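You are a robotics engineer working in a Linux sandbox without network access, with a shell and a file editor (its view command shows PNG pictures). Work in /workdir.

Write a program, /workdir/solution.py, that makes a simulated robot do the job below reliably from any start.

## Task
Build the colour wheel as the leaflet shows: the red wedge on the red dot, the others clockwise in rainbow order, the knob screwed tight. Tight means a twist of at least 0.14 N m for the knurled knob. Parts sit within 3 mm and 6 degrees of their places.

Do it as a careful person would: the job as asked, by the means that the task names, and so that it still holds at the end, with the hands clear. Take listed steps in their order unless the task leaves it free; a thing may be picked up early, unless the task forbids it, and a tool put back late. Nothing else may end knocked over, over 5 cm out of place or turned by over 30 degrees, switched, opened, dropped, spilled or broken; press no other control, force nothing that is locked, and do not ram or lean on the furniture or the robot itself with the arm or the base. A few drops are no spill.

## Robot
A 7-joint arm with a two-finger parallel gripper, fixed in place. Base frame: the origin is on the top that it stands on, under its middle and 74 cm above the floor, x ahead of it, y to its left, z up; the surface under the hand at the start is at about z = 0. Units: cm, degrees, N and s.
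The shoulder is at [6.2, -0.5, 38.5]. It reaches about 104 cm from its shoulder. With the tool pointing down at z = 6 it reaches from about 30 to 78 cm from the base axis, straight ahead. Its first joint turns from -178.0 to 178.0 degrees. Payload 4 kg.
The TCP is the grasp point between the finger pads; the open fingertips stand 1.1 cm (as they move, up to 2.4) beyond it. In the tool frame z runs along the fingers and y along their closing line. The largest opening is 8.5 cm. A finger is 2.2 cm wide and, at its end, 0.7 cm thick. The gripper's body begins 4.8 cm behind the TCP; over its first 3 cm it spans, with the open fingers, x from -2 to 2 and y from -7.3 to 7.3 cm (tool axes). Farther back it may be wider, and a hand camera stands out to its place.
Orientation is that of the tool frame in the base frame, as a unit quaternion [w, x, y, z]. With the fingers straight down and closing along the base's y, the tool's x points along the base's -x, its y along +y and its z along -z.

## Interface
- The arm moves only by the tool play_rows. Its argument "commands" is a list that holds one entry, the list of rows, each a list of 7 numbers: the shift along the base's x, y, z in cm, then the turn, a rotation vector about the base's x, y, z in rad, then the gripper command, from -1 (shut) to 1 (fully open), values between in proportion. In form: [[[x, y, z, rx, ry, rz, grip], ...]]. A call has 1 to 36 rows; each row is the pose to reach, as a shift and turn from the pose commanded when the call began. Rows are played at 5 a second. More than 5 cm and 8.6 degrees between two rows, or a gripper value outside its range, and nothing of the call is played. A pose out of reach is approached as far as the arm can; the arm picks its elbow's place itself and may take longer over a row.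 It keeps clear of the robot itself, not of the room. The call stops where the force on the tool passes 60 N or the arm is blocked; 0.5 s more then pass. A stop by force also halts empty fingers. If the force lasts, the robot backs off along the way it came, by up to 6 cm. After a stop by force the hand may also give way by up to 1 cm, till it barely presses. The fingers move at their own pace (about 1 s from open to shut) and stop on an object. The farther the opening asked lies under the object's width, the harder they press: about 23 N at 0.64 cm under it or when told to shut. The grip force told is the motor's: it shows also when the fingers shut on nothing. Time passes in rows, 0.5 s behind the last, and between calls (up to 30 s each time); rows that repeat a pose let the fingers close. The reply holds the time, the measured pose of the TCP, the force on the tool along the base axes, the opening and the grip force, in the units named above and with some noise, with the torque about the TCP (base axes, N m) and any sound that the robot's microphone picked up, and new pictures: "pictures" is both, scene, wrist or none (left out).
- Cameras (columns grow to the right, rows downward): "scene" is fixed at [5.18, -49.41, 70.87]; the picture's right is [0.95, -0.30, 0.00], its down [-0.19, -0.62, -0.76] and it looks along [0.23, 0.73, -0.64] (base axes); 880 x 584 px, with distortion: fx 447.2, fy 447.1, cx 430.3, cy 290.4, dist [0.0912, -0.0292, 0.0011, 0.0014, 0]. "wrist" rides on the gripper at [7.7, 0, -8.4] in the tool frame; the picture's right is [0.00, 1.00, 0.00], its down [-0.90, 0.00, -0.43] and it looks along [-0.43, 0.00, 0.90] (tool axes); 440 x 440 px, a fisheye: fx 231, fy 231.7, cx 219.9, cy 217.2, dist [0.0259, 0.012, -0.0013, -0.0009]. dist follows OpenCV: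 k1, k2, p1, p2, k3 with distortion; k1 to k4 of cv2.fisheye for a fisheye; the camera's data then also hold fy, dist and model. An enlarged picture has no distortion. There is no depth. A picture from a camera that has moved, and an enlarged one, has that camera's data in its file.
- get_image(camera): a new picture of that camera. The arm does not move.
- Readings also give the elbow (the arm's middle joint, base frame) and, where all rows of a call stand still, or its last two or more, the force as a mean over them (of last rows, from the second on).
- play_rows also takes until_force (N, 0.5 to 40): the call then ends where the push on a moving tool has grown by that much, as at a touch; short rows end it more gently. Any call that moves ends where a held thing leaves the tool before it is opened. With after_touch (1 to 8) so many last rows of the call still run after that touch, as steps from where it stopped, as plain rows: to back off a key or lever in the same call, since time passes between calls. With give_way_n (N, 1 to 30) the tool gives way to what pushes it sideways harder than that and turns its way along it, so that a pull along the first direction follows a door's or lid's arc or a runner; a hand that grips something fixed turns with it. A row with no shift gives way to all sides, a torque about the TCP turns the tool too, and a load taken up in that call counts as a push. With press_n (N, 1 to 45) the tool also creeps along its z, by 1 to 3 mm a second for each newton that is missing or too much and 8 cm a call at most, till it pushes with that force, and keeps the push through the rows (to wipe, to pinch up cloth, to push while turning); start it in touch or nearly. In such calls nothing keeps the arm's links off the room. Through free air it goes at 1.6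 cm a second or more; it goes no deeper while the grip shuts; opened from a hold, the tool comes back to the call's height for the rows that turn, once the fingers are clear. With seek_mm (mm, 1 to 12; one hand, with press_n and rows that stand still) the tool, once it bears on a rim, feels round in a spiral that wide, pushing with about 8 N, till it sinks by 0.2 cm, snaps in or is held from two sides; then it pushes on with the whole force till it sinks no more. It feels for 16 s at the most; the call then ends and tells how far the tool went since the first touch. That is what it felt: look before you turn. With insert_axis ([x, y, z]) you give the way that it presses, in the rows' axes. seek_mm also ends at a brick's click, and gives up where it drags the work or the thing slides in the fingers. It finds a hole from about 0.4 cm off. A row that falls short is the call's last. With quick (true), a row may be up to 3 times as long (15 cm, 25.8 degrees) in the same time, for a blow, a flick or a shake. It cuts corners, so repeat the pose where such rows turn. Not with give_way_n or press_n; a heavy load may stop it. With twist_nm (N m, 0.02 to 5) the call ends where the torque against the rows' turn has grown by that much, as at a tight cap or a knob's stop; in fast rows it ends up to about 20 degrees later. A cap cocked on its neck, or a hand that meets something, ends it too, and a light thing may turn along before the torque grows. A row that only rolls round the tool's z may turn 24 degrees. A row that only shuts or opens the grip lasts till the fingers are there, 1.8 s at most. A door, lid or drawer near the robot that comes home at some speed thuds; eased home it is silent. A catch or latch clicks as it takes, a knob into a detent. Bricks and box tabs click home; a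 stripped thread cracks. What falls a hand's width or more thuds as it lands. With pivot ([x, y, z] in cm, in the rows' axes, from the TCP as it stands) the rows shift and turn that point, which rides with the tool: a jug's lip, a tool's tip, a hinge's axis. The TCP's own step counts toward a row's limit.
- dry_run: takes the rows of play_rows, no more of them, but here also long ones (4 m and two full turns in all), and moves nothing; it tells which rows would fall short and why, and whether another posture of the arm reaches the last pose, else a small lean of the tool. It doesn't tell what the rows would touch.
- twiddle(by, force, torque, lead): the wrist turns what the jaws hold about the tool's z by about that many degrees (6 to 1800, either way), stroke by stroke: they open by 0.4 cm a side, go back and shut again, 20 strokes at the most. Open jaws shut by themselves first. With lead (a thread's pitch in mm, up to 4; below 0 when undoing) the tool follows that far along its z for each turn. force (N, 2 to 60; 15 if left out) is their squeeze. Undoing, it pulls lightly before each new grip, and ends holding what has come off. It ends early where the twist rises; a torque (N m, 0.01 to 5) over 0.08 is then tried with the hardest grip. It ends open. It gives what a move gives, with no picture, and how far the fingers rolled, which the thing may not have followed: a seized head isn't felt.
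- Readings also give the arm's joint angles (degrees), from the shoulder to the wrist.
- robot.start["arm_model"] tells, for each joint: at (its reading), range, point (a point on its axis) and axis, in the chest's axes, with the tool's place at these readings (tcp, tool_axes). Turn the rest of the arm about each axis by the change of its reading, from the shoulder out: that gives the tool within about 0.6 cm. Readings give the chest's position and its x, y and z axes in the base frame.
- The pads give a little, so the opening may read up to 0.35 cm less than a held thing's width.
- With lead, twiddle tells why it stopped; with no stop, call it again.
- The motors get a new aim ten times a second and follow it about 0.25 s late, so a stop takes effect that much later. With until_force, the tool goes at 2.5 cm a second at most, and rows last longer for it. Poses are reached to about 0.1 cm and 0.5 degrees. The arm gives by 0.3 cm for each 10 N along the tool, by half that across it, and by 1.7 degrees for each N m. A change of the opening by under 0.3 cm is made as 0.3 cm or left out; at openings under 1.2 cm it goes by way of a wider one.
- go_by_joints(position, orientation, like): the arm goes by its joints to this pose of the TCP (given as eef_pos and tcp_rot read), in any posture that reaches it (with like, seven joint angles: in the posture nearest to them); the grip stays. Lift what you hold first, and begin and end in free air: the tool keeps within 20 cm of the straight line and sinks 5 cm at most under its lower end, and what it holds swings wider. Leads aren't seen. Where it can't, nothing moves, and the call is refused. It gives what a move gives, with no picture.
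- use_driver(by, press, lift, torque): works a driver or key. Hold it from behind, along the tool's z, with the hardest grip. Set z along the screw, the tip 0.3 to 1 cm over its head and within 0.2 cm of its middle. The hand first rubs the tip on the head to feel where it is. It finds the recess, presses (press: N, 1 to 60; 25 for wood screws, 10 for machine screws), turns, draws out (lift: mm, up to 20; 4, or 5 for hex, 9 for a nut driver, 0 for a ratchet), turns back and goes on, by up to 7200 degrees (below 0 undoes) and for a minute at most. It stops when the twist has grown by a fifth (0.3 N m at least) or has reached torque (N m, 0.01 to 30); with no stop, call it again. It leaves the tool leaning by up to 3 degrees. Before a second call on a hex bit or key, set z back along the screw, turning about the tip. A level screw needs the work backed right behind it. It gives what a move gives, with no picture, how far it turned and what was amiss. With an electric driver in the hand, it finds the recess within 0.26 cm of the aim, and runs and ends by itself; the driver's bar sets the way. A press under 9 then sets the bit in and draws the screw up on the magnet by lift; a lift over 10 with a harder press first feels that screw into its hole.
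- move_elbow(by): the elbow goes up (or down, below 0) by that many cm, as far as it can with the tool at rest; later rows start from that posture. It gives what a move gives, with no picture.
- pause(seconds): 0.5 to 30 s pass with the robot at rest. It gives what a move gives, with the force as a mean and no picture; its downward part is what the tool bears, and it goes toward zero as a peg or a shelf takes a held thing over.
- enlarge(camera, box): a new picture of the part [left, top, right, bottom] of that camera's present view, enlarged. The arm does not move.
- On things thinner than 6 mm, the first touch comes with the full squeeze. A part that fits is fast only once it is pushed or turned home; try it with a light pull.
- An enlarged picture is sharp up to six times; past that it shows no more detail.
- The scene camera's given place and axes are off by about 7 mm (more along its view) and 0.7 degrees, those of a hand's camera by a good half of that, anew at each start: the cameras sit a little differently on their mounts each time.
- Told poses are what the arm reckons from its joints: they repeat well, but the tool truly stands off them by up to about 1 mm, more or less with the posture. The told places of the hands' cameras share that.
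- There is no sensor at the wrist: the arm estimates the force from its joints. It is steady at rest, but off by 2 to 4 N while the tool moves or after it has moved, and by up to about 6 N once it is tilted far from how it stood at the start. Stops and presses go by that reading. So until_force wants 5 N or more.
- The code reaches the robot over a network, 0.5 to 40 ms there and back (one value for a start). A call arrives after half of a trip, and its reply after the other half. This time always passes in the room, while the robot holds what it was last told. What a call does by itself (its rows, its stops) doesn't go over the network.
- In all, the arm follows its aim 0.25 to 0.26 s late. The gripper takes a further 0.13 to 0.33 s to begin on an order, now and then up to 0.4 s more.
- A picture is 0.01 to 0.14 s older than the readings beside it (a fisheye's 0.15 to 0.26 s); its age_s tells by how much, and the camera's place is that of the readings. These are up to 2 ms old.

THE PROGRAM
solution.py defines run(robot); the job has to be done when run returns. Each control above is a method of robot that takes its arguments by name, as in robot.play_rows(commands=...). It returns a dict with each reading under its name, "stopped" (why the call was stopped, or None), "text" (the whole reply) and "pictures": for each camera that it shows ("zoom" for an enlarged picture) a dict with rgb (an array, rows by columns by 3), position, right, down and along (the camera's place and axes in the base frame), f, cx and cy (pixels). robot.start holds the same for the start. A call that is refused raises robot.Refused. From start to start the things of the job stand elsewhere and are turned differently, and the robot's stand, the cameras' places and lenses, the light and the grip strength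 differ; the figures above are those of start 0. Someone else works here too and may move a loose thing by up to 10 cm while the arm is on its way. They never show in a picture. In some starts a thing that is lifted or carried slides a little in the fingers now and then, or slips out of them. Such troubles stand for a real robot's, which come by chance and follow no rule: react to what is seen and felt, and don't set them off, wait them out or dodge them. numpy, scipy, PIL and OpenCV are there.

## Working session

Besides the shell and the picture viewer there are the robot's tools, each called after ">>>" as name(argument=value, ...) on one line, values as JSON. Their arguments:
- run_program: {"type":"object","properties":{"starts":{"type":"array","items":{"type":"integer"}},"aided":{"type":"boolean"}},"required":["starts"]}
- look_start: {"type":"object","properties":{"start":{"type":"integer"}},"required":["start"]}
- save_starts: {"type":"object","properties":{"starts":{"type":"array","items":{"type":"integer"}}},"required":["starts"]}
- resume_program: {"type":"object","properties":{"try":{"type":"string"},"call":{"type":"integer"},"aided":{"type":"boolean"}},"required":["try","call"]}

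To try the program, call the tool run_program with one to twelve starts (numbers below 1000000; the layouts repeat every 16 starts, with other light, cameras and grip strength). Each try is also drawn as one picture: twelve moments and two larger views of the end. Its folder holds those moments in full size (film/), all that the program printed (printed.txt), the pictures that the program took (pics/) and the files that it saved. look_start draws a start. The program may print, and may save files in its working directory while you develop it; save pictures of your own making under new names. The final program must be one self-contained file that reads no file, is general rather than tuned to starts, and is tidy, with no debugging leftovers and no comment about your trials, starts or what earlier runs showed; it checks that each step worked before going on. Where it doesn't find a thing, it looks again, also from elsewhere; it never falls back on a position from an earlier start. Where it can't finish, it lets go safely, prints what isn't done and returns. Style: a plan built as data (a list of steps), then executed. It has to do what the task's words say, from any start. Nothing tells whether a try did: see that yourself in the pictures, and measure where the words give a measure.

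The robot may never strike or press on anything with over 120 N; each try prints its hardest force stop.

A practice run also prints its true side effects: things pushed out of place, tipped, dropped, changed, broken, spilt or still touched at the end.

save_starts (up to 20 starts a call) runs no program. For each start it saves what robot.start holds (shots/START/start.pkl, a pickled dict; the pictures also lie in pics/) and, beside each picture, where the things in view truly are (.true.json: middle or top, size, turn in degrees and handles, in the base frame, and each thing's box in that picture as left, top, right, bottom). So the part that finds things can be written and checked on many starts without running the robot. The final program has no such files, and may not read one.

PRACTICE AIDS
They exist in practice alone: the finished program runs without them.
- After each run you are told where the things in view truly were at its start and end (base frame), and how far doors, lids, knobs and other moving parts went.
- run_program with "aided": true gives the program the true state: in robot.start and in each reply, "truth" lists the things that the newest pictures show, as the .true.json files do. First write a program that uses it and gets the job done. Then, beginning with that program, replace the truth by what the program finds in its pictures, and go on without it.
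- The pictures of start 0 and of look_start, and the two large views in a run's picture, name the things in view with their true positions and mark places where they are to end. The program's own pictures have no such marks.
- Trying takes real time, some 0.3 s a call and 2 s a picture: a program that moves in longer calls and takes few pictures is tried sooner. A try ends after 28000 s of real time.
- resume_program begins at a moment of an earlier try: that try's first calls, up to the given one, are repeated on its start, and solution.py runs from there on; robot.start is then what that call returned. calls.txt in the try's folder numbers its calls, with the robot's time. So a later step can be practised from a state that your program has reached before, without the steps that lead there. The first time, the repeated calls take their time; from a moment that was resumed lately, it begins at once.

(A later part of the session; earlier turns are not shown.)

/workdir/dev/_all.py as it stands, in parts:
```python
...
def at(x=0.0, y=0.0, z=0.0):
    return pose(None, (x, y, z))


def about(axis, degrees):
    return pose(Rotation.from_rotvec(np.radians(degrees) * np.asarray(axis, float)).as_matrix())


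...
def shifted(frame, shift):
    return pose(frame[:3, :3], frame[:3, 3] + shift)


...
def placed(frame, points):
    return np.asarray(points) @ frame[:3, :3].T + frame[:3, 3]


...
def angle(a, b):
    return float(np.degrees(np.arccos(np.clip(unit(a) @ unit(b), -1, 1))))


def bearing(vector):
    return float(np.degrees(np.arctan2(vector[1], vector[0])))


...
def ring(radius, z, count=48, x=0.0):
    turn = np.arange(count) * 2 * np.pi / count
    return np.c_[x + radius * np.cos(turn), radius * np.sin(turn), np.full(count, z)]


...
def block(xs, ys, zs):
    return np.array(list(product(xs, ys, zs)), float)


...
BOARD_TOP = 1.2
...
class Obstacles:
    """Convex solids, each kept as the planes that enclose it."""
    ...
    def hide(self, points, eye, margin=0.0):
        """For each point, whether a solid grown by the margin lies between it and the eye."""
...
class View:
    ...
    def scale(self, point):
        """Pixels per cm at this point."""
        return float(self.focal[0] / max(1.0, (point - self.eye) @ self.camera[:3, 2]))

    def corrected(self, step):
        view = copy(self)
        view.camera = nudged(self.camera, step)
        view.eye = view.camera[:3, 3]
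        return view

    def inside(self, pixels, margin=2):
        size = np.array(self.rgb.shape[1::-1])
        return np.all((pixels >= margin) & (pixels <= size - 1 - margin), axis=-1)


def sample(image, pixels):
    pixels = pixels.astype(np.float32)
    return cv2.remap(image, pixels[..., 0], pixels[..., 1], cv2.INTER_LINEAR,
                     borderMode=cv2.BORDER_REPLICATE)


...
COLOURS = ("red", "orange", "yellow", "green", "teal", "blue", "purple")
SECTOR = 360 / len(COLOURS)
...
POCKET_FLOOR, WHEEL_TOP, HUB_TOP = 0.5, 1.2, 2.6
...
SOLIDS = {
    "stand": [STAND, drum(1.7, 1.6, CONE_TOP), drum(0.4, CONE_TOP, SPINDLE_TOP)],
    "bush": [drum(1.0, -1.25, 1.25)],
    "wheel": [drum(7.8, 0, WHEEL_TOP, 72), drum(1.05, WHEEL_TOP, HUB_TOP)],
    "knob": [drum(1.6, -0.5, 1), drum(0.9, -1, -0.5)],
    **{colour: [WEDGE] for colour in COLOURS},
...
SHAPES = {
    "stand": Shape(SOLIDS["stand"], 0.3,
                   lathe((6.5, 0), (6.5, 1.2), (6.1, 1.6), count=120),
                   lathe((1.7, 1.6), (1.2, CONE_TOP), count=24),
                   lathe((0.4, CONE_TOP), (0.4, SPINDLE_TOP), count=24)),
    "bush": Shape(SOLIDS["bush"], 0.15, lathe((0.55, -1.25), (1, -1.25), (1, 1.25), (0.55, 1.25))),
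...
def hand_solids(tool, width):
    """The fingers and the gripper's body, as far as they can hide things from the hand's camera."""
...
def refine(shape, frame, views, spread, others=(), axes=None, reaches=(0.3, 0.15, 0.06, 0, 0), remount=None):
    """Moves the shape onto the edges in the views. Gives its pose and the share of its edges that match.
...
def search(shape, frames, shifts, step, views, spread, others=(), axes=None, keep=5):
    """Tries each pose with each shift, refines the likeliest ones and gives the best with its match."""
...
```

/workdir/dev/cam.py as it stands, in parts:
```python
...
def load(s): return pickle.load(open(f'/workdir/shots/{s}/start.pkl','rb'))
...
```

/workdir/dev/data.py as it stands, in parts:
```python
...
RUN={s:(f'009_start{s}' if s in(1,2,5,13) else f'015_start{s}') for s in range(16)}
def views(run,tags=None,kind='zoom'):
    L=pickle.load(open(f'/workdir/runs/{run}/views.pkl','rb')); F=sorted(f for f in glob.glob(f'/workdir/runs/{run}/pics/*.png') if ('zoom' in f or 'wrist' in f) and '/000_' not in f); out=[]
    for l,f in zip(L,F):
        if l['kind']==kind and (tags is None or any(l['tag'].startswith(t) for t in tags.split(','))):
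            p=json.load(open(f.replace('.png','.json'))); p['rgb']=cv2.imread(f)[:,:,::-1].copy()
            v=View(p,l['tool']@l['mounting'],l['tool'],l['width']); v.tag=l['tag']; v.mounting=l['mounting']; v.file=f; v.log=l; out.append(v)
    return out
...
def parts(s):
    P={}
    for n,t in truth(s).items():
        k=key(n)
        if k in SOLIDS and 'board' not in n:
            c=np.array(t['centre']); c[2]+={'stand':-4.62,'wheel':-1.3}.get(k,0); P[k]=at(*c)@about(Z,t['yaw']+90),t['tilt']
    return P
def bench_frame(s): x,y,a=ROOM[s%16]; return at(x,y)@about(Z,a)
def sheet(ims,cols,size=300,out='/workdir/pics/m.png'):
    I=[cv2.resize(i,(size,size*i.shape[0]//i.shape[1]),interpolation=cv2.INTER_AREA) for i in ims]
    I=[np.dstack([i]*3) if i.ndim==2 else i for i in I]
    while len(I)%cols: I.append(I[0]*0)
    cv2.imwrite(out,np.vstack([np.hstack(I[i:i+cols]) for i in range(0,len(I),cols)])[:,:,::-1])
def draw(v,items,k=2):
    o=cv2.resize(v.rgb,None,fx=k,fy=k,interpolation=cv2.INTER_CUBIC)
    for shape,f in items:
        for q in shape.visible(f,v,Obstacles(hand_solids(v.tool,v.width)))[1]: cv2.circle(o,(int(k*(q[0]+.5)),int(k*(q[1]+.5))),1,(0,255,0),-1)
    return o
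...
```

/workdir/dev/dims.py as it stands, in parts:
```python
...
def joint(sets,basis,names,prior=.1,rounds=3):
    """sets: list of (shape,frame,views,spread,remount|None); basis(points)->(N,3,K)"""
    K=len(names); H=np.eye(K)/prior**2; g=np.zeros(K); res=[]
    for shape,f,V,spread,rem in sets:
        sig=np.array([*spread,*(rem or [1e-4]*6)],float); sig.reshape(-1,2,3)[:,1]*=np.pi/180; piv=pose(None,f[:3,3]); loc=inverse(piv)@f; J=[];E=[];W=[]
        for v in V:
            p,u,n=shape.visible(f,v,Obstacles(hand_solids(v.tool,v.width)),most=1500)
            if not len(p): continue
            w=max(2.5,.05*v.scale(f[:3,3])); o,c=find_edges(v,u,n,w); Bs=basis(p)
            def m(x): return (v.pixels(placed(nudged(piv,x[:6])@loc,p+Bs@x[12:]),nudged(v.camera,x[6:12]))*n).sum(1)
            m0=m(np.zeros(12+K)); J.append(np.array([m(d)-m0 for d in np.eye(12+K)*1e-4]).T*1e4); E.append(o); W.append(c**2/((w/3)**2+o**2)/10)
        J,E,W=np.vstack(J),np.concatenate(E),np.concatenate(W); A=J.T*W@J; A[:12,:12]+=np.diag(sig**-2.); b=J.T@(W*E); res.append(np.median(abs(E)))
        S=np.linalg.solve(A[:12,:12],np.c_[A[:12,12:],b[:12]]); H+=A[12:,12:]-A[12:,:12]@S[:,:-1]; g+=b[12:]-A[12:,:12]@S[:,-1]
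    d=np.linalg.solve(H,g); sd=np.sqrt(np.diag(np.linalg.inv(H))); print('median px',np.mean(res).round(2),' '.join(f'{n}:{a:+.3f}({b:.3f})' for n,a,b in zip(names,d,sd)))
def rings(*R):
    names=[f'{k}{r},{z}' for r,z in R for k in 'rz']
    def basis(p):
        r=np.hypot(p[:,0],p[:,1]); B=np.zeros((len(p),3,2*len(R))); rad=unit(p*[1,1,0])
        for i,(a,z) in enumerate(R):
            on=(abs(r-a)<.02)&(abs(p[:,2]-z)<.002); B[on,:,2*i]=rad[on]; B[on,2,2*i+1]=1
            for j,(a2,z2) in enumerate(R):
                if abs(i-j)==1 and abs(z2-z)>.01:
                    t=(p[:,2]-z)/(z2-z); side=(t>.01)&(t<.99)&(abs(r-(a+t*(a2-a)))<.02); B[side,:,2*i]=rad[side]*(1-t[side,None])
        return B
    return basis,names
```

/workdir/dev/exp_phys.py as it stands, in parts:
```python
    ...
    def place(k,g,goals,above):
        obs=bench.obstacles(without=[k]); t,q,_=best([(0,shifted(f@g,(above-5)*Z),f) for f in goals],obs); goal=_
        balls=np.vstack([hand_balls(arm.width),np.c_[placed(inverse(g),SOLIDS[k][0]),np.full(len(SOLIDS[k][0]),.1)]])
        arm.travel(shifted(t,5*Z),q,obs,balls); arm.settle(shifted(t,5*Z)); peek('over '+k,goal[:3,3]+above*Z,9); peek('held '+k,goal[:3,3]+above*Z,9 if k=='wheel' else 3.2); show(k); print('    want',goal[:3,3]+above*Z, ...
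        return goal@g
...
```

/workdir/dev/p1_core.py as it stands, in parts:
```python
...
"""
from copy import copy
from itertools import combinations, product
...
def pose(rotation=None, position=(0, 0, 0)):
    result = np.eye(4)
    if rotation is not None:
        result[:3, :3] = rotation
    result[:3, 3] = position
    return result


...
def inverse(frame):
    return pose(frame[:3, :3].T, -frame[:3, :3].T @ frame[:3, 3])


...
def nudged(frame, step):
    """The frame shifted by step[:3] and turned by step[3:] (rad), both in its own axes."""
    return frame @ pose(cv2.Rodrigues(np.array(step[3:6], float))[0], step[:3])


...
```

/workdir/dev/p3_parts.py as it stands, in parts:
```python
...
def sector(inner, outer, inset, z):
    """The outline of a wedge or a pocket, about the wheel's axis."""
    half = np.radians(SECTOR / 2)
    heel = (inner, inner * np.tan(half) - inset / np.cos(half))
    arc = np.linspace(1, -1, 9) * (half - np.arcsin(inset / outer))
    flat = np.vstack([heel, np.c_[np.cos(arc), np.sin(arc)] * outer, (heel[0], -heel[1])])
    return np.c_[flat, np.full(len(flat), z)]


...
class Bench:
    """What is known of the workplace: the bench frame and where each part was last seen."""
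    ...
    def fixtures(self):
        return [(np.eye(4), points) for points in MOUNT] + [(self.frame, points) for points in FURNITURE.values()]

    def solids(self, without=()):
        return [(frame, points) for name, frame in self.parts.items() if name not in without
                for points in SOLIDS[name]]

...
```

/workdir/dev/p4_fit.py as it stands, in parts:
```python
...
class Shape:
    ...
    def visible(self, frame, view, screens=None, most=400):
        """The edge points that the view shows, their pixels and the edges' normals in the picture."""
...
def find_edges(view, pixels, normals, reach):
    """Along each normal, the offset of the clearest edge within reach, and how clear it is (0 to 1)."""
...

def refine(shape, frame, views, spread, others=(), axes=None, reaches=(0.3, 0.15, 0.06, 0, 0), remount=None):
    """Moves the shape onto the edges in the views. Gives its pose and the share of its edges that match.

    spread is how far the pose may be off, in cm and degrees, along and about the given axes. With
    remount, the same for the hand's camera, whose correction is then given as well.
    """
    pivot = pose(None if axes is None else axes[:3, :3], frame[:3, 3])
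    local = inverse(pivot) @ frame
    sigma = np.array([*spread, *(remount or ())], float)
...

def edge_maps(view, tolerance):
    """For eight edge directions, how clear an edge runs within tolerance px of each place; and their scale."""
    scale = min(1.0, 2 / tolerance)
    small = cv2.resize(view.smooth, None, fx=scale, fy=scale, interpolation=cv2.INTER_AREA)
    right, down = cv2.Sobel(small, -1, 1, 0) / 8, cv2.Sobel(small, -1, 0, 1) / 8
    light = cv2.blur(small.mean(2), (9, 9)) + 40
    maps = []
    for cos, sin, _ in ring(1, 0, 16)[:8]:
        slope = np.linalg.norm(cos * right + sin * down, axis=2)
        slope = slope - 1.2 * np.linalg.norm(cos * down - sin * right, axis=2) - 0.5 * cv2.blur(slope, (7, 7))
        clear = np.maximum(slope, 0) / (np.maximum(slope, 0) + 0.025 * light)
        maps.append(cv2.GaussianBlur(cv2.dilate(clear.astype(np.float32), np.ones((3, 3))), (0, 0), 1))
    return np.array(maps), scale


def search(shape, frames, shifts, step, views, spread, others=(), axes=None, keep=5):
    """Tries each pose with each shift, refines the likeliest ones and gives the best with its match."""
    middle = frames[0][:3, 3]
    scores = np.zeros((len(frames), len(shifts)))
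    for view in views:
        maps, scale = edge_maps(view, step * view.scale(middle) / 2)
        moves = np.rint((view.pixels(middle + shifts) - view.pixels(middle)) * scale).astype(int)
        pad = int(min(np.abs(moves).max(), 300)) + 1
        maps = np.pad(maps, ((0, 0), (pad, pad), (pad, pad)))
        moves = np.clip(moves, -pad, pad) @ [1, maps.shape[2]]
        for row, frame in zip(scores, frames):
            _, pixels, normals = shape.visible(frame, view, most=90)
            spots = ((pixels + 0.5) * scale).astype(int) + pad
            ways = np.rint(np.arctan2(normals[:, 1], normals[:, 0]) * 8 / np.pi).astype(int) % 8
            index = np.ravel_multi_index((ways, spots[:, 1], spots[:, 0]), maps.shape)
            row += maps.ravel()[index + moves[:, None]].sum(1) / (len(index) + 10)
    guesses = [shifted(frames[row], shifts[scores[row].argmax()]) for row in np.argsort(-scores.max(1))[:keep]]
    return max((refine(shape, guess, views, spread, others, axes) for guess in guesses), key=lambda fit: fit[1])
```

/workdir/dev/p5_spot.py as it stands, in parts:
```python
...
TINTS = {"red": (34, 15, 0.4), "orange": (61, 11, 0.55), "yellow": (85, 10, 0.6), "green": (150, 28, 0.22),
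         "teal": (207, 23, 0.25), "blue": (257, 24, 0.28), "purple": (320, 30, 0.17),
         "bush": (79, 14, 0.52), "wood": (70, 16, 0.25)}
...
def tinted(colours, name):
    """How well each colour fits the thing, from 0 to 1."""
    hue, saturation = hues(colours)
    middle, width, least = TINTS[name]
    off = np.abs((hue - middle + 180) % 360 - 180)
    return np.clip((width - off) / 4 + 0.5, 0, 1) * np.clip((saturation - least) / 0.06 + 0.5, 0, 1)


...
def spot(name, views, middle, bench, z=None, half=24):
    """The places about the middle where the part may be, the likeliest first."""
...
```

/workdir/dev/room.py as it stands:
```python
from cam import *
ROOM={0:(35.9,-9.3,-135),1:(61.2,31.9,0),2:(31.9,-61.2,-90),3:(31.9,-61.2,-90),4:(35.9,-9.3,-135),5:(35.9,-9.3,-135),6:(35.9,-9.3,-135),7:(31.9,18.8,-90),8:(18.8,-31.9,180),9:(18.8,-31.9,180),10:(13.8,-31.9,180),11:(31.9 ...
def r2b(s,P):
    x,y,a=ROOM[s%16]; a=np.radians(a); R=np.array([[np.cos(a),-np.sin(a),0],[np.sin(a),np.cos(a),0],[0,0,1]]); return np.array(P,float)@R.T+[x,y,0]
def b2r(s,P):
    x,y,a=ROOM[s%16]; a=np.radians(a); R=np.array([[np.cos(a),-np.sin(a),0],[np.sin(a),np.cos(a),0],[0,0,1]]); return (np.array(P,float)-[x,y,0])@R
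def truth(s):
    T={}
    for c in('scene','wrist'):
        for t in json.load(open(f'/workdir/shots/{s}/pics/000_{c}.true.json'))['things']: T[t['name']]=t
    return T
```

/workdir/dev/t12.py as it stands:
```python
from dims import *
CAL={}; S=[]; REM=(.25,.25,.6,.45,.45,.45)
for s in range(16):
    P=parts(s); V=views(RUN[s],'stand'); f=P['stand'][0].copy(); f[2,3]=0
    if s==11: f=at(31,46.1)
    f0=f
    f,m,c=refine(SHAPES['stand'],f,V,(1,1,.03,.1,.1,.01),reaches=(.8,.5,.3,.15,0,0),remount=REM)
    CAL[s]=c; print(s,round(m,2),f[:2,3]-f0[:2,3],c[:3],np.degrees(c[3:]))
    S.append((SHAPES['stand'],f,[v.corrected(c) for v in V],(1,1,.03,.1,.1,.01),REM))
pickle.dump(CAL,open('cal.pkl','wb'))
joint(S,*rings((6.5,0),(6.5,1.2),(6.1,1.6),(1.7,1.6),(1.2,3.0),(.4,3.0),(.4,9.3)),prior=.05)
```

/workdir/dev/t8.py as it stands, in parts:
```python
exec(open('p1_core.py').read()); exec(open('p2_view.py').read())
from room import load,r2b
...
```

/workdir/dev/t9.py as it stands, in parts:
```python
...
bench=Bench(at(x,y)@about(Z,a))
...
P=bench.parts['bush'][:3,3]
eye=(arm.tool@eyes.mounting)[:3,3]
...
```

```bash
cd /workdir/dev; cat >> p5_spot.py <<'E'


def grid(xs, ys, zs, step):
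    return block(*[np.linspace(low, high, int(round((high - low) / step)) + 1) for low, high in (xs, ys, zs)])


def leans(tilts, count):
    return [about(axis, tilt) for tilt in tilts for axis in (ring(1, 0, count) if tilt % 180 else [X])]


def yaws(step):
    return [about(Z, yaw) for yaw in np.arange(0, 360, step)]


ATTITUDES = {
    "stand": [np.eye(4)],
    "bush": leans((0, 22, 45, 68, 90), 20),
    "wheel": [about(Z, yaw) for yaw in np.arange(0, SECTOR, 3)],
    "knob": leans((0, 18, 36, 54, 72, 90, 180), 20),
    **{colour: [lean @ yaw for lean in leans((0, 22), 8) for yaw in yaws(12)] for colour in COLOURS},
}
TOPPLED = [yaw @ side for yaw in yaws(12) for side in (
    about(X, 180), about(Y, 90), about(Y, -90), *[about(X, 90 * way) @ about(Z, -way * SECTOR / 2) for way in (1, -1)],
    *[about(X, 90 * way) @ about(Z, way * SECTOR / 2) for way in (1, -1)])]
ANY_WAY = (0.5, 0.5, 0.5, 15, 15, 15)


def tint_share(name, points, views, others=()):
    """The share of these points that the views show in the thing's colour."""
    shares = []
    for view in views:
        hidden = Obstacles([*hand_solids(view.tool, view.width), *others]).hide(points, view.eye, 0.1)
        pixels = view.pixels(points[~hidden])
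        pixels = pixels[view.inside(pixels)]
        if len(pixels):
            shares.extend(tinted(sample(view.smooth, pixels[None]), name)[0])
    return float(np.mean(shares)) if shares else 0.0


def to_red_dots(wheel, views):
    """The wheel's frame turned by whole pockets until its x points to the red dots."""
    dots = np.vstack([ring(0.3, WHEEL_TOP, 8, 2.03), ring(0.5, POCKET_FLOOR, 8, 5.2)])
    turned = [wheel @ about(Z, SECTOR * pocket) for pocket in range(len(COLOURS))]
    return max(turned, key=lambda frame: tint_share("red", placed(frame, dots[:8]), views)
               + 0.5 * tint_share("red", placed(frame, dots[8:]), views))


def in_colour(name, frame, views, others=()):
    """Whether the part's colour shows where the pose puts it; parts without a colour always pass."""
    return name not in TINTS or tint_share(name, placed(frame, 0.7 * SOLIDS[name][0]), views, others) > 0.35


def identify(name, views, place, bench, heights=None, attitudes=None):
    """The pose of the part near the place, and how well it matches the views (0 to 1)."""
    heights = heights or {"stand": (0, 0), "wheel": (0, BOARD_TOP)}.get(name, (1, 2.5))
    others = bench.fixtures() + bench.solids([name])
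    frames = [at(*place[:2]) @ attitude for attitude in attitudes or ATTITUDES[name]]
    frames = [shifted(frame, heights[0] * Z) for frame in frames]
    shifts = grid((-1.5, 1.5), (-1.5, 1.5), (0, heights[1] - heights[0]), 0.3)
    spread = (0.5, 0.5, 0.03, 0.1, 0.1, 0.1) if name == "stand" else ANY_WAY
    frame, match = search(SHAPES[name], frames, shifts, 0.4, views, spread, others)
    if name == "wheel":
        frame, match = refine(SHAPES[name], to_red_dots(frame, views), views, ANY_WAY, others, reaches=(0.1, 0))
    if name == "bush" and frame[2, 2] < 0:
        frame = frame @ about(X, 180)
    return frame, match * in_colour(name, frame, views, others)
E
cat > t14.py <<'E'
from data import *
CAL=pickle.load(open('cal.pkl','rb')); O=[]; FIT={}
def rep(n,f,m,P):
    g,tilt=P[n]; e=f[:3,3]-g[:3,3]; dy=(bearing(f[:3,0])-bearing(g[:3,0])+180)%360-180 if n not in('bush','knob','stand') else 0
    return np.linalg.norm(e),abs(angle(f[:3,2],Z)-tilt),abs(dy),f'{n} m{m:.2f} e{e} tilt{angle(f[:3,2],Z):.0f}/{tilt} dy{dy:.0f}'
for s in range(16):
    b=Bench(bench_frame(s)); P=parts(s); out=[]; t=time.time(); ms=[]
    for names,tag,mid in((COLOURS,'wedges',(0,0,0)),(('wheel','bush','knob'),'left',(-52,-4,0))):
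        W=[v.corrected(CAL[s]) for v in views(RUN[s],tag)][:2]
        for n in names:
            c=[p for _,p in spot(n,W,placed(b.frame,mid),b) if np.linalg.norm(p-placed(b.frame,mid))<22][:3 if n=='knob' else 1]
            R=sorted([identify(n,W,p,b) for p in c],key=lambda r:-r[1]); f,m=R[0]; b.parts[n]=f; e,dt,dy,txt=rep(n,f,m,P); ms.append(m)
            if e>.3 or dt>4 or dy>4 or n=='knob': out.append(txt+(str([round(r[1],2) for r in R[1:]]) if n=='knob' else ''))
            FIT[s,n]=f
    print(s,round(time.time()-t),'min m',round(min(ms[:7]),2),np.array(ms[7:9]),out)
pickle.dump(FIT,open('fit.pkl','wb'))
E
python3 t14.py
```

```text
0 6 min m 0.59 [0.68 0.68] ['red m0.65 e[-0.12 -0.16 -0.15] tilt6/0 dy-2', 'yellow m0.64 e[-0.09  0.03  0.07] tilt20/24 dy-0', 'green m0.64 e[ 0.1  -0.02  0.15] tilt25/26 dy5', 'teal m0.69 e[-0.06  0.1   0.2 ] tilt17/22 dy2', 'knob m0.58 e[-0.32 -0.16  0.45] tilt28/0 dy0[0.35, 0.32]']
1 6 min m 0.54 [0.43 0.48] ['orange m0.59 e[-0.05 -0.1  -0.09] tilt5/0 dy-0', 'yellow m0.55 e[-0.2  -0.13 -0.1 ] tilt5/0 dy1', 'green m0.67 e[-0.01 -0.2  -0.25] tilt6/0 dy0', 'teal m0.54 e[-0.07  0.03 -0.3 ] tilt4/0 dy0', 'blue m0.65 e[ 0.03 -0.13 -0.32] tilt6/0 dy0', 'wheel m0.43 e[-0.06  0.01 -0.31] tilt2/0 dy2', 'knob m0.53 e[-8.39  7.22 -1.07] tilt81/0 dy0[0.52, 0.25]']
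2 6 min m 0.56 [0.53 0.57] ['orange m0.62 e[-0.    0.08 -0.13] tilt21/25 dy-4', 'yellow m0.68 e[-0.58  0.14  0.37] tilt17/19 dy-6', 'teal m0.70 e[-0.05 -0.08 -0.03] tilt22/24 dy4', 'knob m0.58 e[-0.17  0.18  0.19] tilt10/0 dy0[0.31, 0.21]']
3 6 min m 0.5 [0.48 0.53] ['red m0.73 e[-0.11 -0.24 -0.17] tilt3/0 dy-1', 'orange m0.61 e[-0.16 -0.05 -0.15] tilt6/0 dy-1', 'yellow m0.74 e[-0.16 -0.2  -0.05] tilt4/0 dy-0', 'green m0.50 e[-0.16  0.07  0.25] tilt9/0 dy-0', 'blue m0.68 e[-0.16 -0.2  -0.16] tilt4/0 dy-1', 'wheel m0.48 e[-0.06  0.01 -0.34] tilt2/0 dy-0', 'bush m0.53 e[-0.02  0.15 -0.1 ] tilt4/0 dy0', 'knob m0.54 e[-0.07 -0.08 -0.2 ] tilt4/0 dy0[0.36, 0.32]']
4 6 min m 0.61 [0.53 0.6 ] ['orange m0.64 e[-0.05 -0.02 -0.01] tilt6/0 dy-0', 'yellow m0.67 e[ 0.04 -0.12 -0.08] tilt6/0 dy1', 'green m0.71 e[-0.12  0.04 -0.08] tilt14/18 dy-2', 'blue m0.61 e[-0.05 -0.02 -0.06] tilt10/0 dy-1', 'wheel m0.53 e[-0.05  0.07 -0.14] tilt4/0 dy1', 'knob m0.59 e[ 21.31 -15.08  -0.12] tilt63/23 dy0[0.35, 0.33]']
5 6 min m 0.55 [0.56 0.66] ['orange m0.58 e[-0.14  0.1  -0.4 ] tilt20/31 dy-1', 'green m0.56 e[-0.25  0.17 -0.11] tilt12/0 dy5', 'teal m0.55 e[-0.09  0.01 -0.19] tilt19/23 dy-4', 'blue m0.63 e[-0.12 -0.    0.05] tilt5/0 dy0', 'purple m0.63 e[-0.11  0.07  0.18] tilt6/0 dy1', 'bush m0.66 e[-0.01  0.08 -0.36] tilt88/90 dy0', 'knob m0.63 e[ 0.1  -0.09 -0.17] tilt6/0 dy0[0.35, 0.3]']
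6 6 min m 0.6 [0.47 0.57] ['orange m0.60 e[0.09 0.1  0.27] tilt3/0 dy-0', 'yellow m0.70 e[0.06 0.09 0.1 ] tilt4/0 dy1', 'green m0.63 e[ 0.03 -0.05  0.34] tilt1/0 dy-1', 'blue m0.67 e[0.04 0.02 0.25] tilt4/0 dy-1', 'purple m0.72 e[0.04 0.1  0.46] tilt1/0 dy-1', 'wheel m0.47 e[-0.02  0.08 -0.88] tilt3/0 dy1', 'knob m0.63 e[-0.09  0.04  0.05] tilt2/0 dy0[0.48, 0.39]']
7 6 min m 0.65 [0.56 0.48] ['red m0.71 e[-0.05 -0.04  0.34] tilt4/0 dy1', 'orange m0.66 e[-0.18 -0.13  0.37] tilt3/0 dy0', 'yellow m0.76 e[-0.1   0.16  0.28] tilt5/0 dy-0', 'green m0.65 e[-0.09 -0.2   0.38] tilt6/0 dy0', 'teal m0.74 e[-0.23 -0.    0.26] tilt4/0 dy0', 'blue m0.75 e[-0.02 -0.09  0.38] tilt3/0 dy-0', 'purple m0.74 e[-0.14 -0.08  0.44] tilt1/0 dy1', 'bush m0.48 e[-0.15 -0.38 -0.62] tilt1/0 dy0', 'knob m0.48 e[ 0.2  -0.13 -0.29] tilt8/0 dy0[0.27, 0.26]']
8 6 min m 0.58 [0.47 0.61] ['red m0.65 e[0.09 0.05 0.21] tilt12/0 dy-1', 'orange m0.58 e[ 0.13  0.21 -0.21] tilt12/0 dy2', 'green m0.59 e[0.07 0.04 0.56] tilt5/0 dy1', 'teal m0.64 e[ 0.15 -0.01 -0.17] tilt5/0 dy-0', 'blue m0.70 e[0.04 0.03 0.07] tilt6/0 dy-1', 'wheel m0.47 e[ 0.15  0.09 -0.83] tilt2/0 dy-0', 'knob m0.66 e[0.02 0.22 0.09] tilt5/0 dy0[0.5, 0.5]']
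9 7 min m 0.58 [0.6  0.59] ['red m0.68 e[ 0.17 -0.22  0.09] tilt7/0 dy1', 'orange m0.61 e[-0.1   0.06  0.08] tilt9/0 dy0', 'yellow m0.58 e[ 0.34 -0.07 -0.14] tilt7/0 dy1', 'green m0.67 e[-0.18  0.09  0.09] tilt6/0 dy1', 'bush m0.59 e[-0.3   0.26 -0.3 ] tilt1/0 dy0', 'knob m0.69 e[-0.32  0.07 -0.2 ] tilt3/0 dy0[0.58, 0.5]']
10 7 min m 0.56 [0.67 0.67] ['red m0.61 e[-0.35 -0.13 -0.27] tilt2/0 dy-1', 'orange m0.56 e[ 0.04  0.01 -0.55] tilt7/0 dy1', 'yellow m0.65 e[-0.28 -0.21 -0.4 ] tilt5/0 dy-0', 'green m0.58 e[-0.14  0.16 -0.35] tilt9/0 dy-0', 'teal m0.63 e[-0.17 -0.25 -0.48] tilt4/0 dy0', 'blue m0.57 e[-0.35  0.04 -0.44] tilt6/0 dy0', 'purple m0.63 e[-0.19 -0.04 -0.12] tilt6/0 dy0', 'knob m0.70 e[-0.14 -0.02 -0.05] tilt13/0 dy0[0.42, 0.33]']
11 7 min m 0.59 [0.5  0.57] ['red m0.70 e[-0.09 -0.25  0.12] tilt6/0 dy0', 'orange m0.59 e[ 0.01 -0.02  0.16] tilt4/0 dy0', 'yellow m0.62 e[ 0.04 -0.26 -0.06] tilt5/0 dy0', 'green m0.62 e[-0.13 -0.14  0.03] tilt6/0 dy1', 'purple m0.65 e[-0.01 -0.11  0.29] tilt4/0 dy-0', 'knob m0.52 e[-0.09 -0.03 -0.08] tilt53/49 dy0[0.25, 0.24]']
12 7 min m 0.54 [0.58 0.6 ] ['orange m0.54 e[-0.22 -0.06  0.3 ] tilt1/0 dy-1', 'green m0.62 e[-0.16 -0.08  0.28] tilt5/0 dy-0', 'purple m0.68 e[-0.08 -0.03  0.3 ] tilt2/0 dy-0', 'bush m0.60 e[-0.1  -0.11  0.3 ] tilt1/0 dy0', 'knob m0.58 e[ 0.03 -0.14  0.22] tilt5/0 dy0[0.35, 0.25]']
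13 7 min m 0.64 [0.67 0.65] ['green m0.66 e[ 0.01 -0.1   0.35] tilt2/0 dy0', 'bush m0.65 e[ 0.3  -0.08 -0.1 ] tilt1/0 dy0', 'knob m0.44 e[0.27 0.16 0.41] tilt97/90 dy0[0.42, 0.23]']
14 7 min m 0.62 [0.59 0.65] ['orange m0.62 e[ 0.05 -0.04  0.  ] tilt5/0 dy0', 'yellow m0.67 e[ 0.13 -0.1  -0.09] tilt5/0 dy1', 'green m0.64 e[0.   0.05 0.07] tilt5/0 dy-1', 'teal m0.68 e[ 0.03 -0.07 -0.06] tilt5/0 dy1', 'wheel m0.59 e[-0.09  0.04 -0.24] tilt4/0 dy0', 'knob m0.61 e[-0.13  0.03  0.04] tilt3/0 dy0[0.42, 0.32]']
15 7 min m 0.54 [0.53 0.5 ] ['red m0.62 e[-0.23  0.07  0.36] tilt2/0 dy1', 'orange m0.55 e[-0.06  0.05  0.36] tilt8/0 dy1', 'green m0.54 e[-0.11  0.14  0.3 ] tilt7/0 dy2', 'teal m0.61 e[-0.25 -0.11  0.4 ] tilt20/0 dy-4', 'blue m0.59 e[-0.18 -0.05  0.37] tilt22/0 dy-6', 'purple m0.60 e[-0.13  0.13  0.44] tilt4/0 dy2', 'wheel m0.53 e[ 0.02  0.12 -0.36] tilt3/0 dy-1', 'knob m0.53 e[-0.38  0.03  0.08] tilt19/0 dy0[0.39, 0.37]']
```

```bash
cd /workdir/dev; cat > t15.py <<'E'
from data import *
CAL=pickle.load(open('cal.pkl','rb')); O=[]; FIT={}; rng=np.random.default_rng(0)
show=[tuple(a.split(':')) for a in sys.argv[1:]]
for s in range(16):
    b=Bench(bench_frame(s)); P=parts(s); out=[]; t=time.time()
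    for n in (*COLOURS,'wheel','bush','knob'):
        W=[v.corrected(CAL[s]) for v in views(RUN[s],n)][:2]
        if not W or (s,n) in((1,'orange'),(3,'knob')): continue
        g,tilt=P[n]; f,m=identify(n,W,g[:3,3]+rng.uniform(-.6,.6,3),b); FIT[s,n]=f
        dy=(bearing(f[:3,0])-bearing(g[:3,0])+180)%360-180 if n not in('bush','knob') else 0
        out.append(f'{n[:3]} m{m:.2f} e{np.round((f[:3,3]-g[:3,3])*10).astype(int)} t{angle(f[:3,2],Z):.0f}/{tilt}'+(f' y{dy:.0f}' if abs(dy)>1.5 else ''))
        if (str(s),n) in show: O+=[draw(v,[(SHAPES[n],f)]) for v in W]
    print(s,' | '.join(out))
pickle.dump(FIT,open('fit2.pkl','wb'))
if O: sheet(O,4,460)
E
python3 t15.py 13:knob 4:knob 5:orange 7:wheel
```

```text
0 yel m0.38 e[0 1 0] t19/24 | gre m0.57 e[-1 -1  1] t26/26 y5 | whe m0.52 e[-1  0 -3] t4/0 | bus m0.59 e[0 2 2] t0/0 | kno m0.41 e[ 0  0 -1] t1/0
1 whe m0.69 e[1 0 0] t0/0 | bus m0.73 e[ 1 -1  0] t0/0 | kno m0.47 e[0 0 1] t0/0
2 ora m0.34 e[-1  1  0] t23/25 y-6 | yel m0.42 e[-1  1  1] t20/19 y-4 | whe m0.52 e[-1  0  1] t0/0 y-4 | bus m0.57 e[0 0 2] t0/0 | kno m0.55 e[ 0 -1  2] t1/0
3 ora m0.46 e[-1  1  1] t1/0 | whe m0.76 e[-1  1  1] t0/0 | bus m0.62 e[0 0 0] t0/0
4 gre m0.46 e[0 0 2] t18/18 y-3 | whe m0.78 e[0 0 0] t0/0 | bus m0.57 e[-1 -1  1] t0/0 | kno m0.53 e[ 0 -1  2] t23/23
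5 ora m0.41 e[-1  0  0] t27/31 y-2 | yel m0.39 e[-2  0  2] t16/16 | whe m0.67 e[-1  0  0] t0/0 | bus m0.34 e[ 0 -1  1] t87/90 | kno m0.61 e[ 0 -1  2] t0/0
6 ora m0.53 e[0 1 1] t0/0 | whe m0.61 e[0 0 1] t0/0 y3 | bus m0.56 e[0 0 1] t0/0 | kno m0.50 e[0 0 2] t1/0
7 ora m0.39 e[-2  0  1] t2/0 | whe m0.79 e[0 0 0] t0/0 | bus m0.36 e[2 2 2] t17/0 | kno m0.52 e[-1 -1  5] t2/0
8 yel m0.51 e[ 0 -1  0] t17/17 | whe m0.43 e[0 0 0] t2/0 | bus m0.58 e[1 1 1] t0/0 | kno m0.61 e[1 1 2] t0/0
9 ora m0.40 e[0 0 4] t5/0 y2 | whe m0.64 e[0 2 1] t0/0 y3 | bus m0.31 e[-2  5  4] t19/0 | kno m0.50 e[-1  1  3] t1/0
10 ora m0.40 e[0 0 2] t3/0 | whe m0.55 e[ -1   3 -12] t0/0 | bus m0.46 e[0 0 0] t0/0 | kno m0.54 e[0 0 2] t1/0
11 ora m0.41 e[-1  0  4] t1/0 | whe m0.50 e[ -1  -4 -11] t1/0 | bus m0.45 e[ 1 -1  3] t0/0 | kno m0.49 e[0 0 4] t49/49
12 yel m0.39 e[-2  0  3] t17/17 y-2 | whe m0.77 e[-1  0  1] t0/0 | bus m0.31 e[0 0 2] t2/0 | kno m0.38 e[-1 -1  3] t5/0
13 ora m0.51 e[ 1 -1  2] t26/29 | whe m0.53 e[ 2  1 -2] t0/0 | bus m0.40 e[ 1 -2  0] t1/0 | kno m0.49 e[ 2 -1  0] t90/90
14 ora m0.27 e[ 0 -1  2] t10/0 y2 | whe m0.80 e[0 0 2] t0/0 | bus m0.48 e[0 0 0] t1/0 | kno m0.46 e[ 0 -1  2] t3/0
15 ora m0.35 e[-1  1  2] t2/0 | whe m0.78 e[-2  0  0] t0/0 | bus m0.37 e[-2  0  1] t0/0 | kno m0.44 e[-1 -1  1] t3/0
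```

View /workdir/pics/m.png

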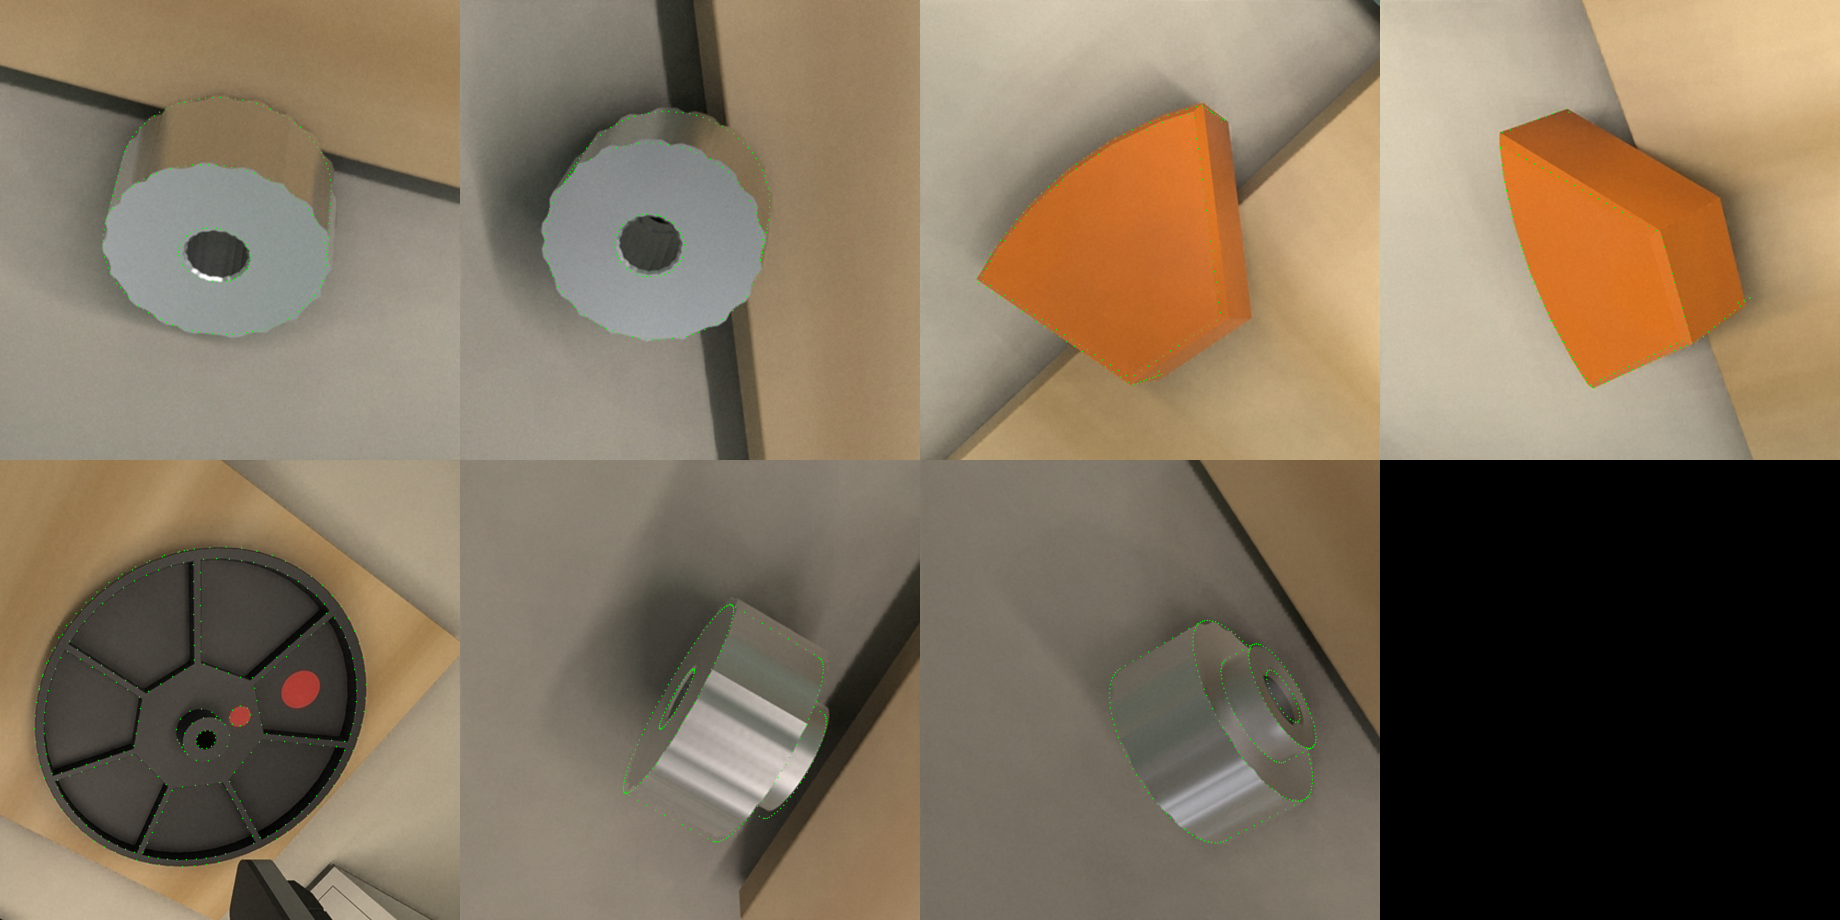

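```bash
cd /workdir/dev; python3 - <<'E'
s=open('p3_parts.py').read()
s=s.replace("arc = np.linspace(1, -1, 9)","arc = np.linspace(-1, 1, 9)").replace("flat = np.vstack([heel, np.c_[np.cos(arc), np.sin(arc)] * outer, (heel[0], -heel[1])])","flat = np.vstack([(heel[0], -heel[1]), np.c_[np.cos(arc), np.sin(arc)] * outer, heel])")
open('p3_parts.py','w').write(s)
s=open('p4_fit.py').read()
a=s.index("def refine("); b=s.index("def edge_maps")
s=s[:a]+'''Fit = namedtuple("Fit", "frame match remount")
POSTURE_ERROR = 0.05


def refine(shape, frame, views, spread, others=(), axes=None, reaches=(0.3, 0.15, 0.08, 0, 0), remount=(1e-4,) * 6):
    """Moves the shape onto the edges in the views. The match is the share of its edges that are found.

    spread is how far the pose may be off, in cm and degrees, along and about the given axes, and remount
    the same for the camera on the hand. Each of several views may also be off by the arm's own error.
    """
    pivot = pose(None if axes is None else axes[:3, :3], frame[:3, 3])
    local = inverse(pivot) @ frame
    sigma = np.reshape([spread, remount], (4, 3)) * [[1], [np.pi / 180], [1], [np.pi / 180]]
    sigma = np.r_[sigma.ravel(), np.full(3 * len(views), POSTURE_ERROR if len(views) > 1 else 1e-4)]
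    screens = [Obstacles([*hand_solids(view.tool, view.width), *others]) for view in views]
    picks = [np.eye(12, len(sigma)) for _ in views]
    for number, pick in enumerate(picks):
        pick[6:9, 12 + 3 * number:15 + 3 * number] = np.eye(3)
    state, match = np.zeros(len(sigma)), 0.0

    def across(view, points, normals, steps):
        pixels = view.pixels(placed(nudged(pivot, steps) @ local, points), nudged(view.camera, steps[6:]))
        return (pixels * normals).sum(1)

    for reach in reaches:
        rows = []
        for view, screen, pick in zip(views, screens, picks):
            steps = pick @ state
            points, pixels, normals = shape.visible(nudged(pivot, steps) @ local, view.corrected(steps[6:]), screen)
            if len(points):
                within = max(2.0, max(shape.roughness, reach) * view.scale(frame[:3, 3]))
                offsets, clear = find_edges(view, pixels, normals, within)
                slopes = np.array([across(view, points, normals, steps + step) for step in np.eye(12) * 1e-5])
                slopes = (slopes - (pixels * normals).sum(1)).T * 1e5 @ pick
                rows.append(np.c_[slopes, offsets, clear, np.full(len(clear), within / 4)])
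        if sum(map(len, rows)) < 20:
            return Fit(frame, 0.0, np.zeros(6))
        rows = np.vstack(rows)
        slopes, (offsets, clear, slack) = rows[:, :-3], rows[:, -3:].T
        change = np.zeros(len(state))
        for _ in range(6):
            weights = clear ** 2 / (slack ** 2 + (slopes @ change - offsets) ** 2) / 4
            change = np.linalg.solve(slopes.T * weights @ slopes + np.diag(sigma ** -2),
                                     slopes.T @ (weights * offsets) - state / sigma ** 2)
        state += change
        match = float(np.mean(clear / (1 + ((slopes @ change - offsets) / slack / 1.5) ** 4)))
    return Fit(nudged(pivot, state) @ local, match, state[6:12])


'''+s[b:]
s=s.replace("key=lambda fit: fit[1])","key=lambda fit: fit.match)")
open('p4_fit.py','w').write(s)
s=open('p1_core.py').read()
s=s.replace("from copy import copy","from collections import namedtuple\nfrom copy import copy"); open('p1_core.py','w').write(s)
s=open('p5_spot.py').read()
s=s.replace("frame, match = search(","frame, match, _ = search(").replace("frame, match = refine(","frame, match, _ = refine("); open('p5_spot.py','w').write(s)
s=open('dims.py').read()
s=s.replace("for shape,f,V,spread,rem in sets:","for shape,f,V,spread,rem in sets:").replace("def rings","""def mono(shape,f,V,others=()):
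    out=[]
    for v in V:
        g=refine(shape,f,[v],(.2,.2,.2,.3,.3,1),others,reaches=(.15,.08,0,0)).frame; out.append((shape,g,[v],(.07,.07,.07,.2,.2,1),None))
    return out
def rings""")
open('dims.py','w').write(s)
E
python3 t12.py | head -16; python3 t15.py 5:orange 14:orange 9:bush 7:bush
```

```text
0 0.62 [0.   0.03] [ 0.19  0.42 -1.17] [0.14 0.13 0.12]
1 0.57 [ 0.02 -0.03] [-0.18  0.18  0.22] [ 0.1  -0.13  0.01]
2 0.57 [-0.09  0.02] [ 0.09 -0.11 -0.18] [ 0.28  0.11 -0.08]
3 0.63 [ 0.02 -0.03] [ 0.1  -0.09 -0.11] [ 0.07 -0.3  -0.01]
4 0.59 [-0.02 -0.04] [0.06 0.3  0.05] [0.08 0.33 0.07]
5 0.62 [-0.05 -0.11] [ 0.22 -0.29  0.11] [ 0.38  0.35 -0.2 ]
6 0.65 [0.01 0.12] [ 0.17  0.1  -0.06] [0.28 0.   0.01]
7 0.66 [-0.03 -0.05] [-0.09  0.3  -0.44] [0.62 0.27 0.03]
8 0.63 [ 0.08 -0.06] [-0.03  0.01 -0.15] [0.15 0.05 0.05]
9 0.62 [-0.01 -0.  ] [-0.01 -0.18 -0.05] [ 0.13  0.6  -0.04]
10 0.67 [0.02 0.02] [0.21 0.29 0.06] [ 0.1  -0.5  -0.11]
11 0.63 [ 0.07 -0.04] [ 0.23 -0.   -0.14] [-0.12 -0.19 -0.07]
12 0.61 [-0.01 -0.1 ] [-0.08 -0.11 -0.07] [ 0.13  0.29 -0.07]
13 0.67 [0.03 0.06] [-0.47 -0.31 -0.34] [ 0.37 -0.62  0.13]
14 0.65 [-0.06  0.  ] [-0.02 -0.26  0.22] [0.46 0.05 0.16]
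15 0.65 [-0.07  0.03] [-0.05  0.48 -0.55] [-0.2   0.19  0.13]
0 yel m0.49 e[0 1 1] t23/24 | gre m0.53 e[-1 -1  1] t26/26 y5 | whe m0.61 e[-1  0 -1] t0/0 y3 | bus m0.60 e[0 1 1] t0/0 | kno m0.55 e[0 0 2] t0/0
1 whe m0.55 e[1 0 1] t0/0 y-3 | bus m0.72 e[1 0 0] t0/0 | kno m0.55 e[1 0 3] t0/0
2 ora m0.41 e[0 2 1] t25/25 y-6 | yel m0.41 e[-1  1  1] t19/19 y-4 | whe m0.70 e[-1  0  1] t0/0 | bus m0.54 e[-1  0  1] t0/0 | kno m0.58 e[ 0 -1  3] t1/0
3 ora m0.48 e[-1  0  1] t0/0 | whe m0.57 e[-1  1  1] t0/0 y-2 | bus m0.58 e[ 0 -1  1] t0/0
4 gre m0.40 e[0 0 1] t18/18 y-3 | whe m0.44 e[ 0  0 -2] t4/0 | bus m0.56 e[-1 -1  1] t0/0 | kno m0.58 e[ 1 -1  3] t24/23
5 ora m0.44 e[-1 -1  1] t31/31 y-3 | yel m0.47 e[-1 -1  1] t15/16 | whe m0.79 e[0 0 1] t0/0 | bus m0.33 e[ 1 -1  0] t87/90 | kno m0.61 e[ 0 -1  3] t0/0
6 ora m0.49 e[0 1 1] t0/0 | whe m0.58 e[0 0 0] t0/0 y3 | bus m0.54 e[0 0 1] t0/0 | kno m0.54 e[0 0 3] t0/0
7 ora m0.51 e[-1  0  1] t0/0 | whe m0.77 e[0 0 0] t0/0 | bus m0.55 e[-1  0  1] t0/0 | kno m0.62 e[-1 -1  3] t1/0
8 yel m0.47 e[0 0 0] t16/17 | whe m0.72 e[0 0 1] t0/0 | bus m0.53 e[1 1 1] t0/0 | kno m0.65 e[1 1 3] t1/0
9 ora m0.53 e[0 1 1] t0/0 | whe m0.79 e[0 1 1] t0/0 | bus m0.56 e[-1  1  1] t0/0 | kno m0.61 e[0 0 3] t1/0
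10 ora m0.58 e[0 0 1] t1/0 | whe m0.51 e[ -1   3 -12] t0/0 | bus m0.57 e[0 0 1] t0/0 | kno m0.60 e[0 0 2] t0/0
11 ora m0.49 e[0 0 2] t0/0 | whe m0.46 e[ -1  -4 -11] t1/0 | bus m0.48 e[ 1 -1  1] t0/0 | kno m0.51 e[0 0 4] t49/49
12 yel m0.42 e[-2 -1  2] t17/17 | whe m0.44 e[ 0  1 -1] t4/0 | bus m0.37 e[ 5 -1  1] t18/0 | kno m0.58 e[0 0 3] t0/0
13 ora m0.51 e[ 0 -1  2] t29/29 | whe m0.79 e[ 0 -1  1] t0/0 | bus m0.52 e[ 1 -1  1] t0/0 | kno m0.57 e[1 0 2] t90/90
14 ora m0.49 e[ 0 -1  1] t0/0 | whe m0.60 e[0 0 2] t0/0 y-2 | bus m0.57 e[-1  0  1] t0/0 | kno m0.56 e[0 0 2] t1/0
15 ora m0.45 e[-1  0  1] t0/0 | whe m0.75 e[-2  0  0] t0/0 | bus m0.56 e[-1  0  1] t0/0 | kno m0.57 e[-1 -1  2] t0/0
```

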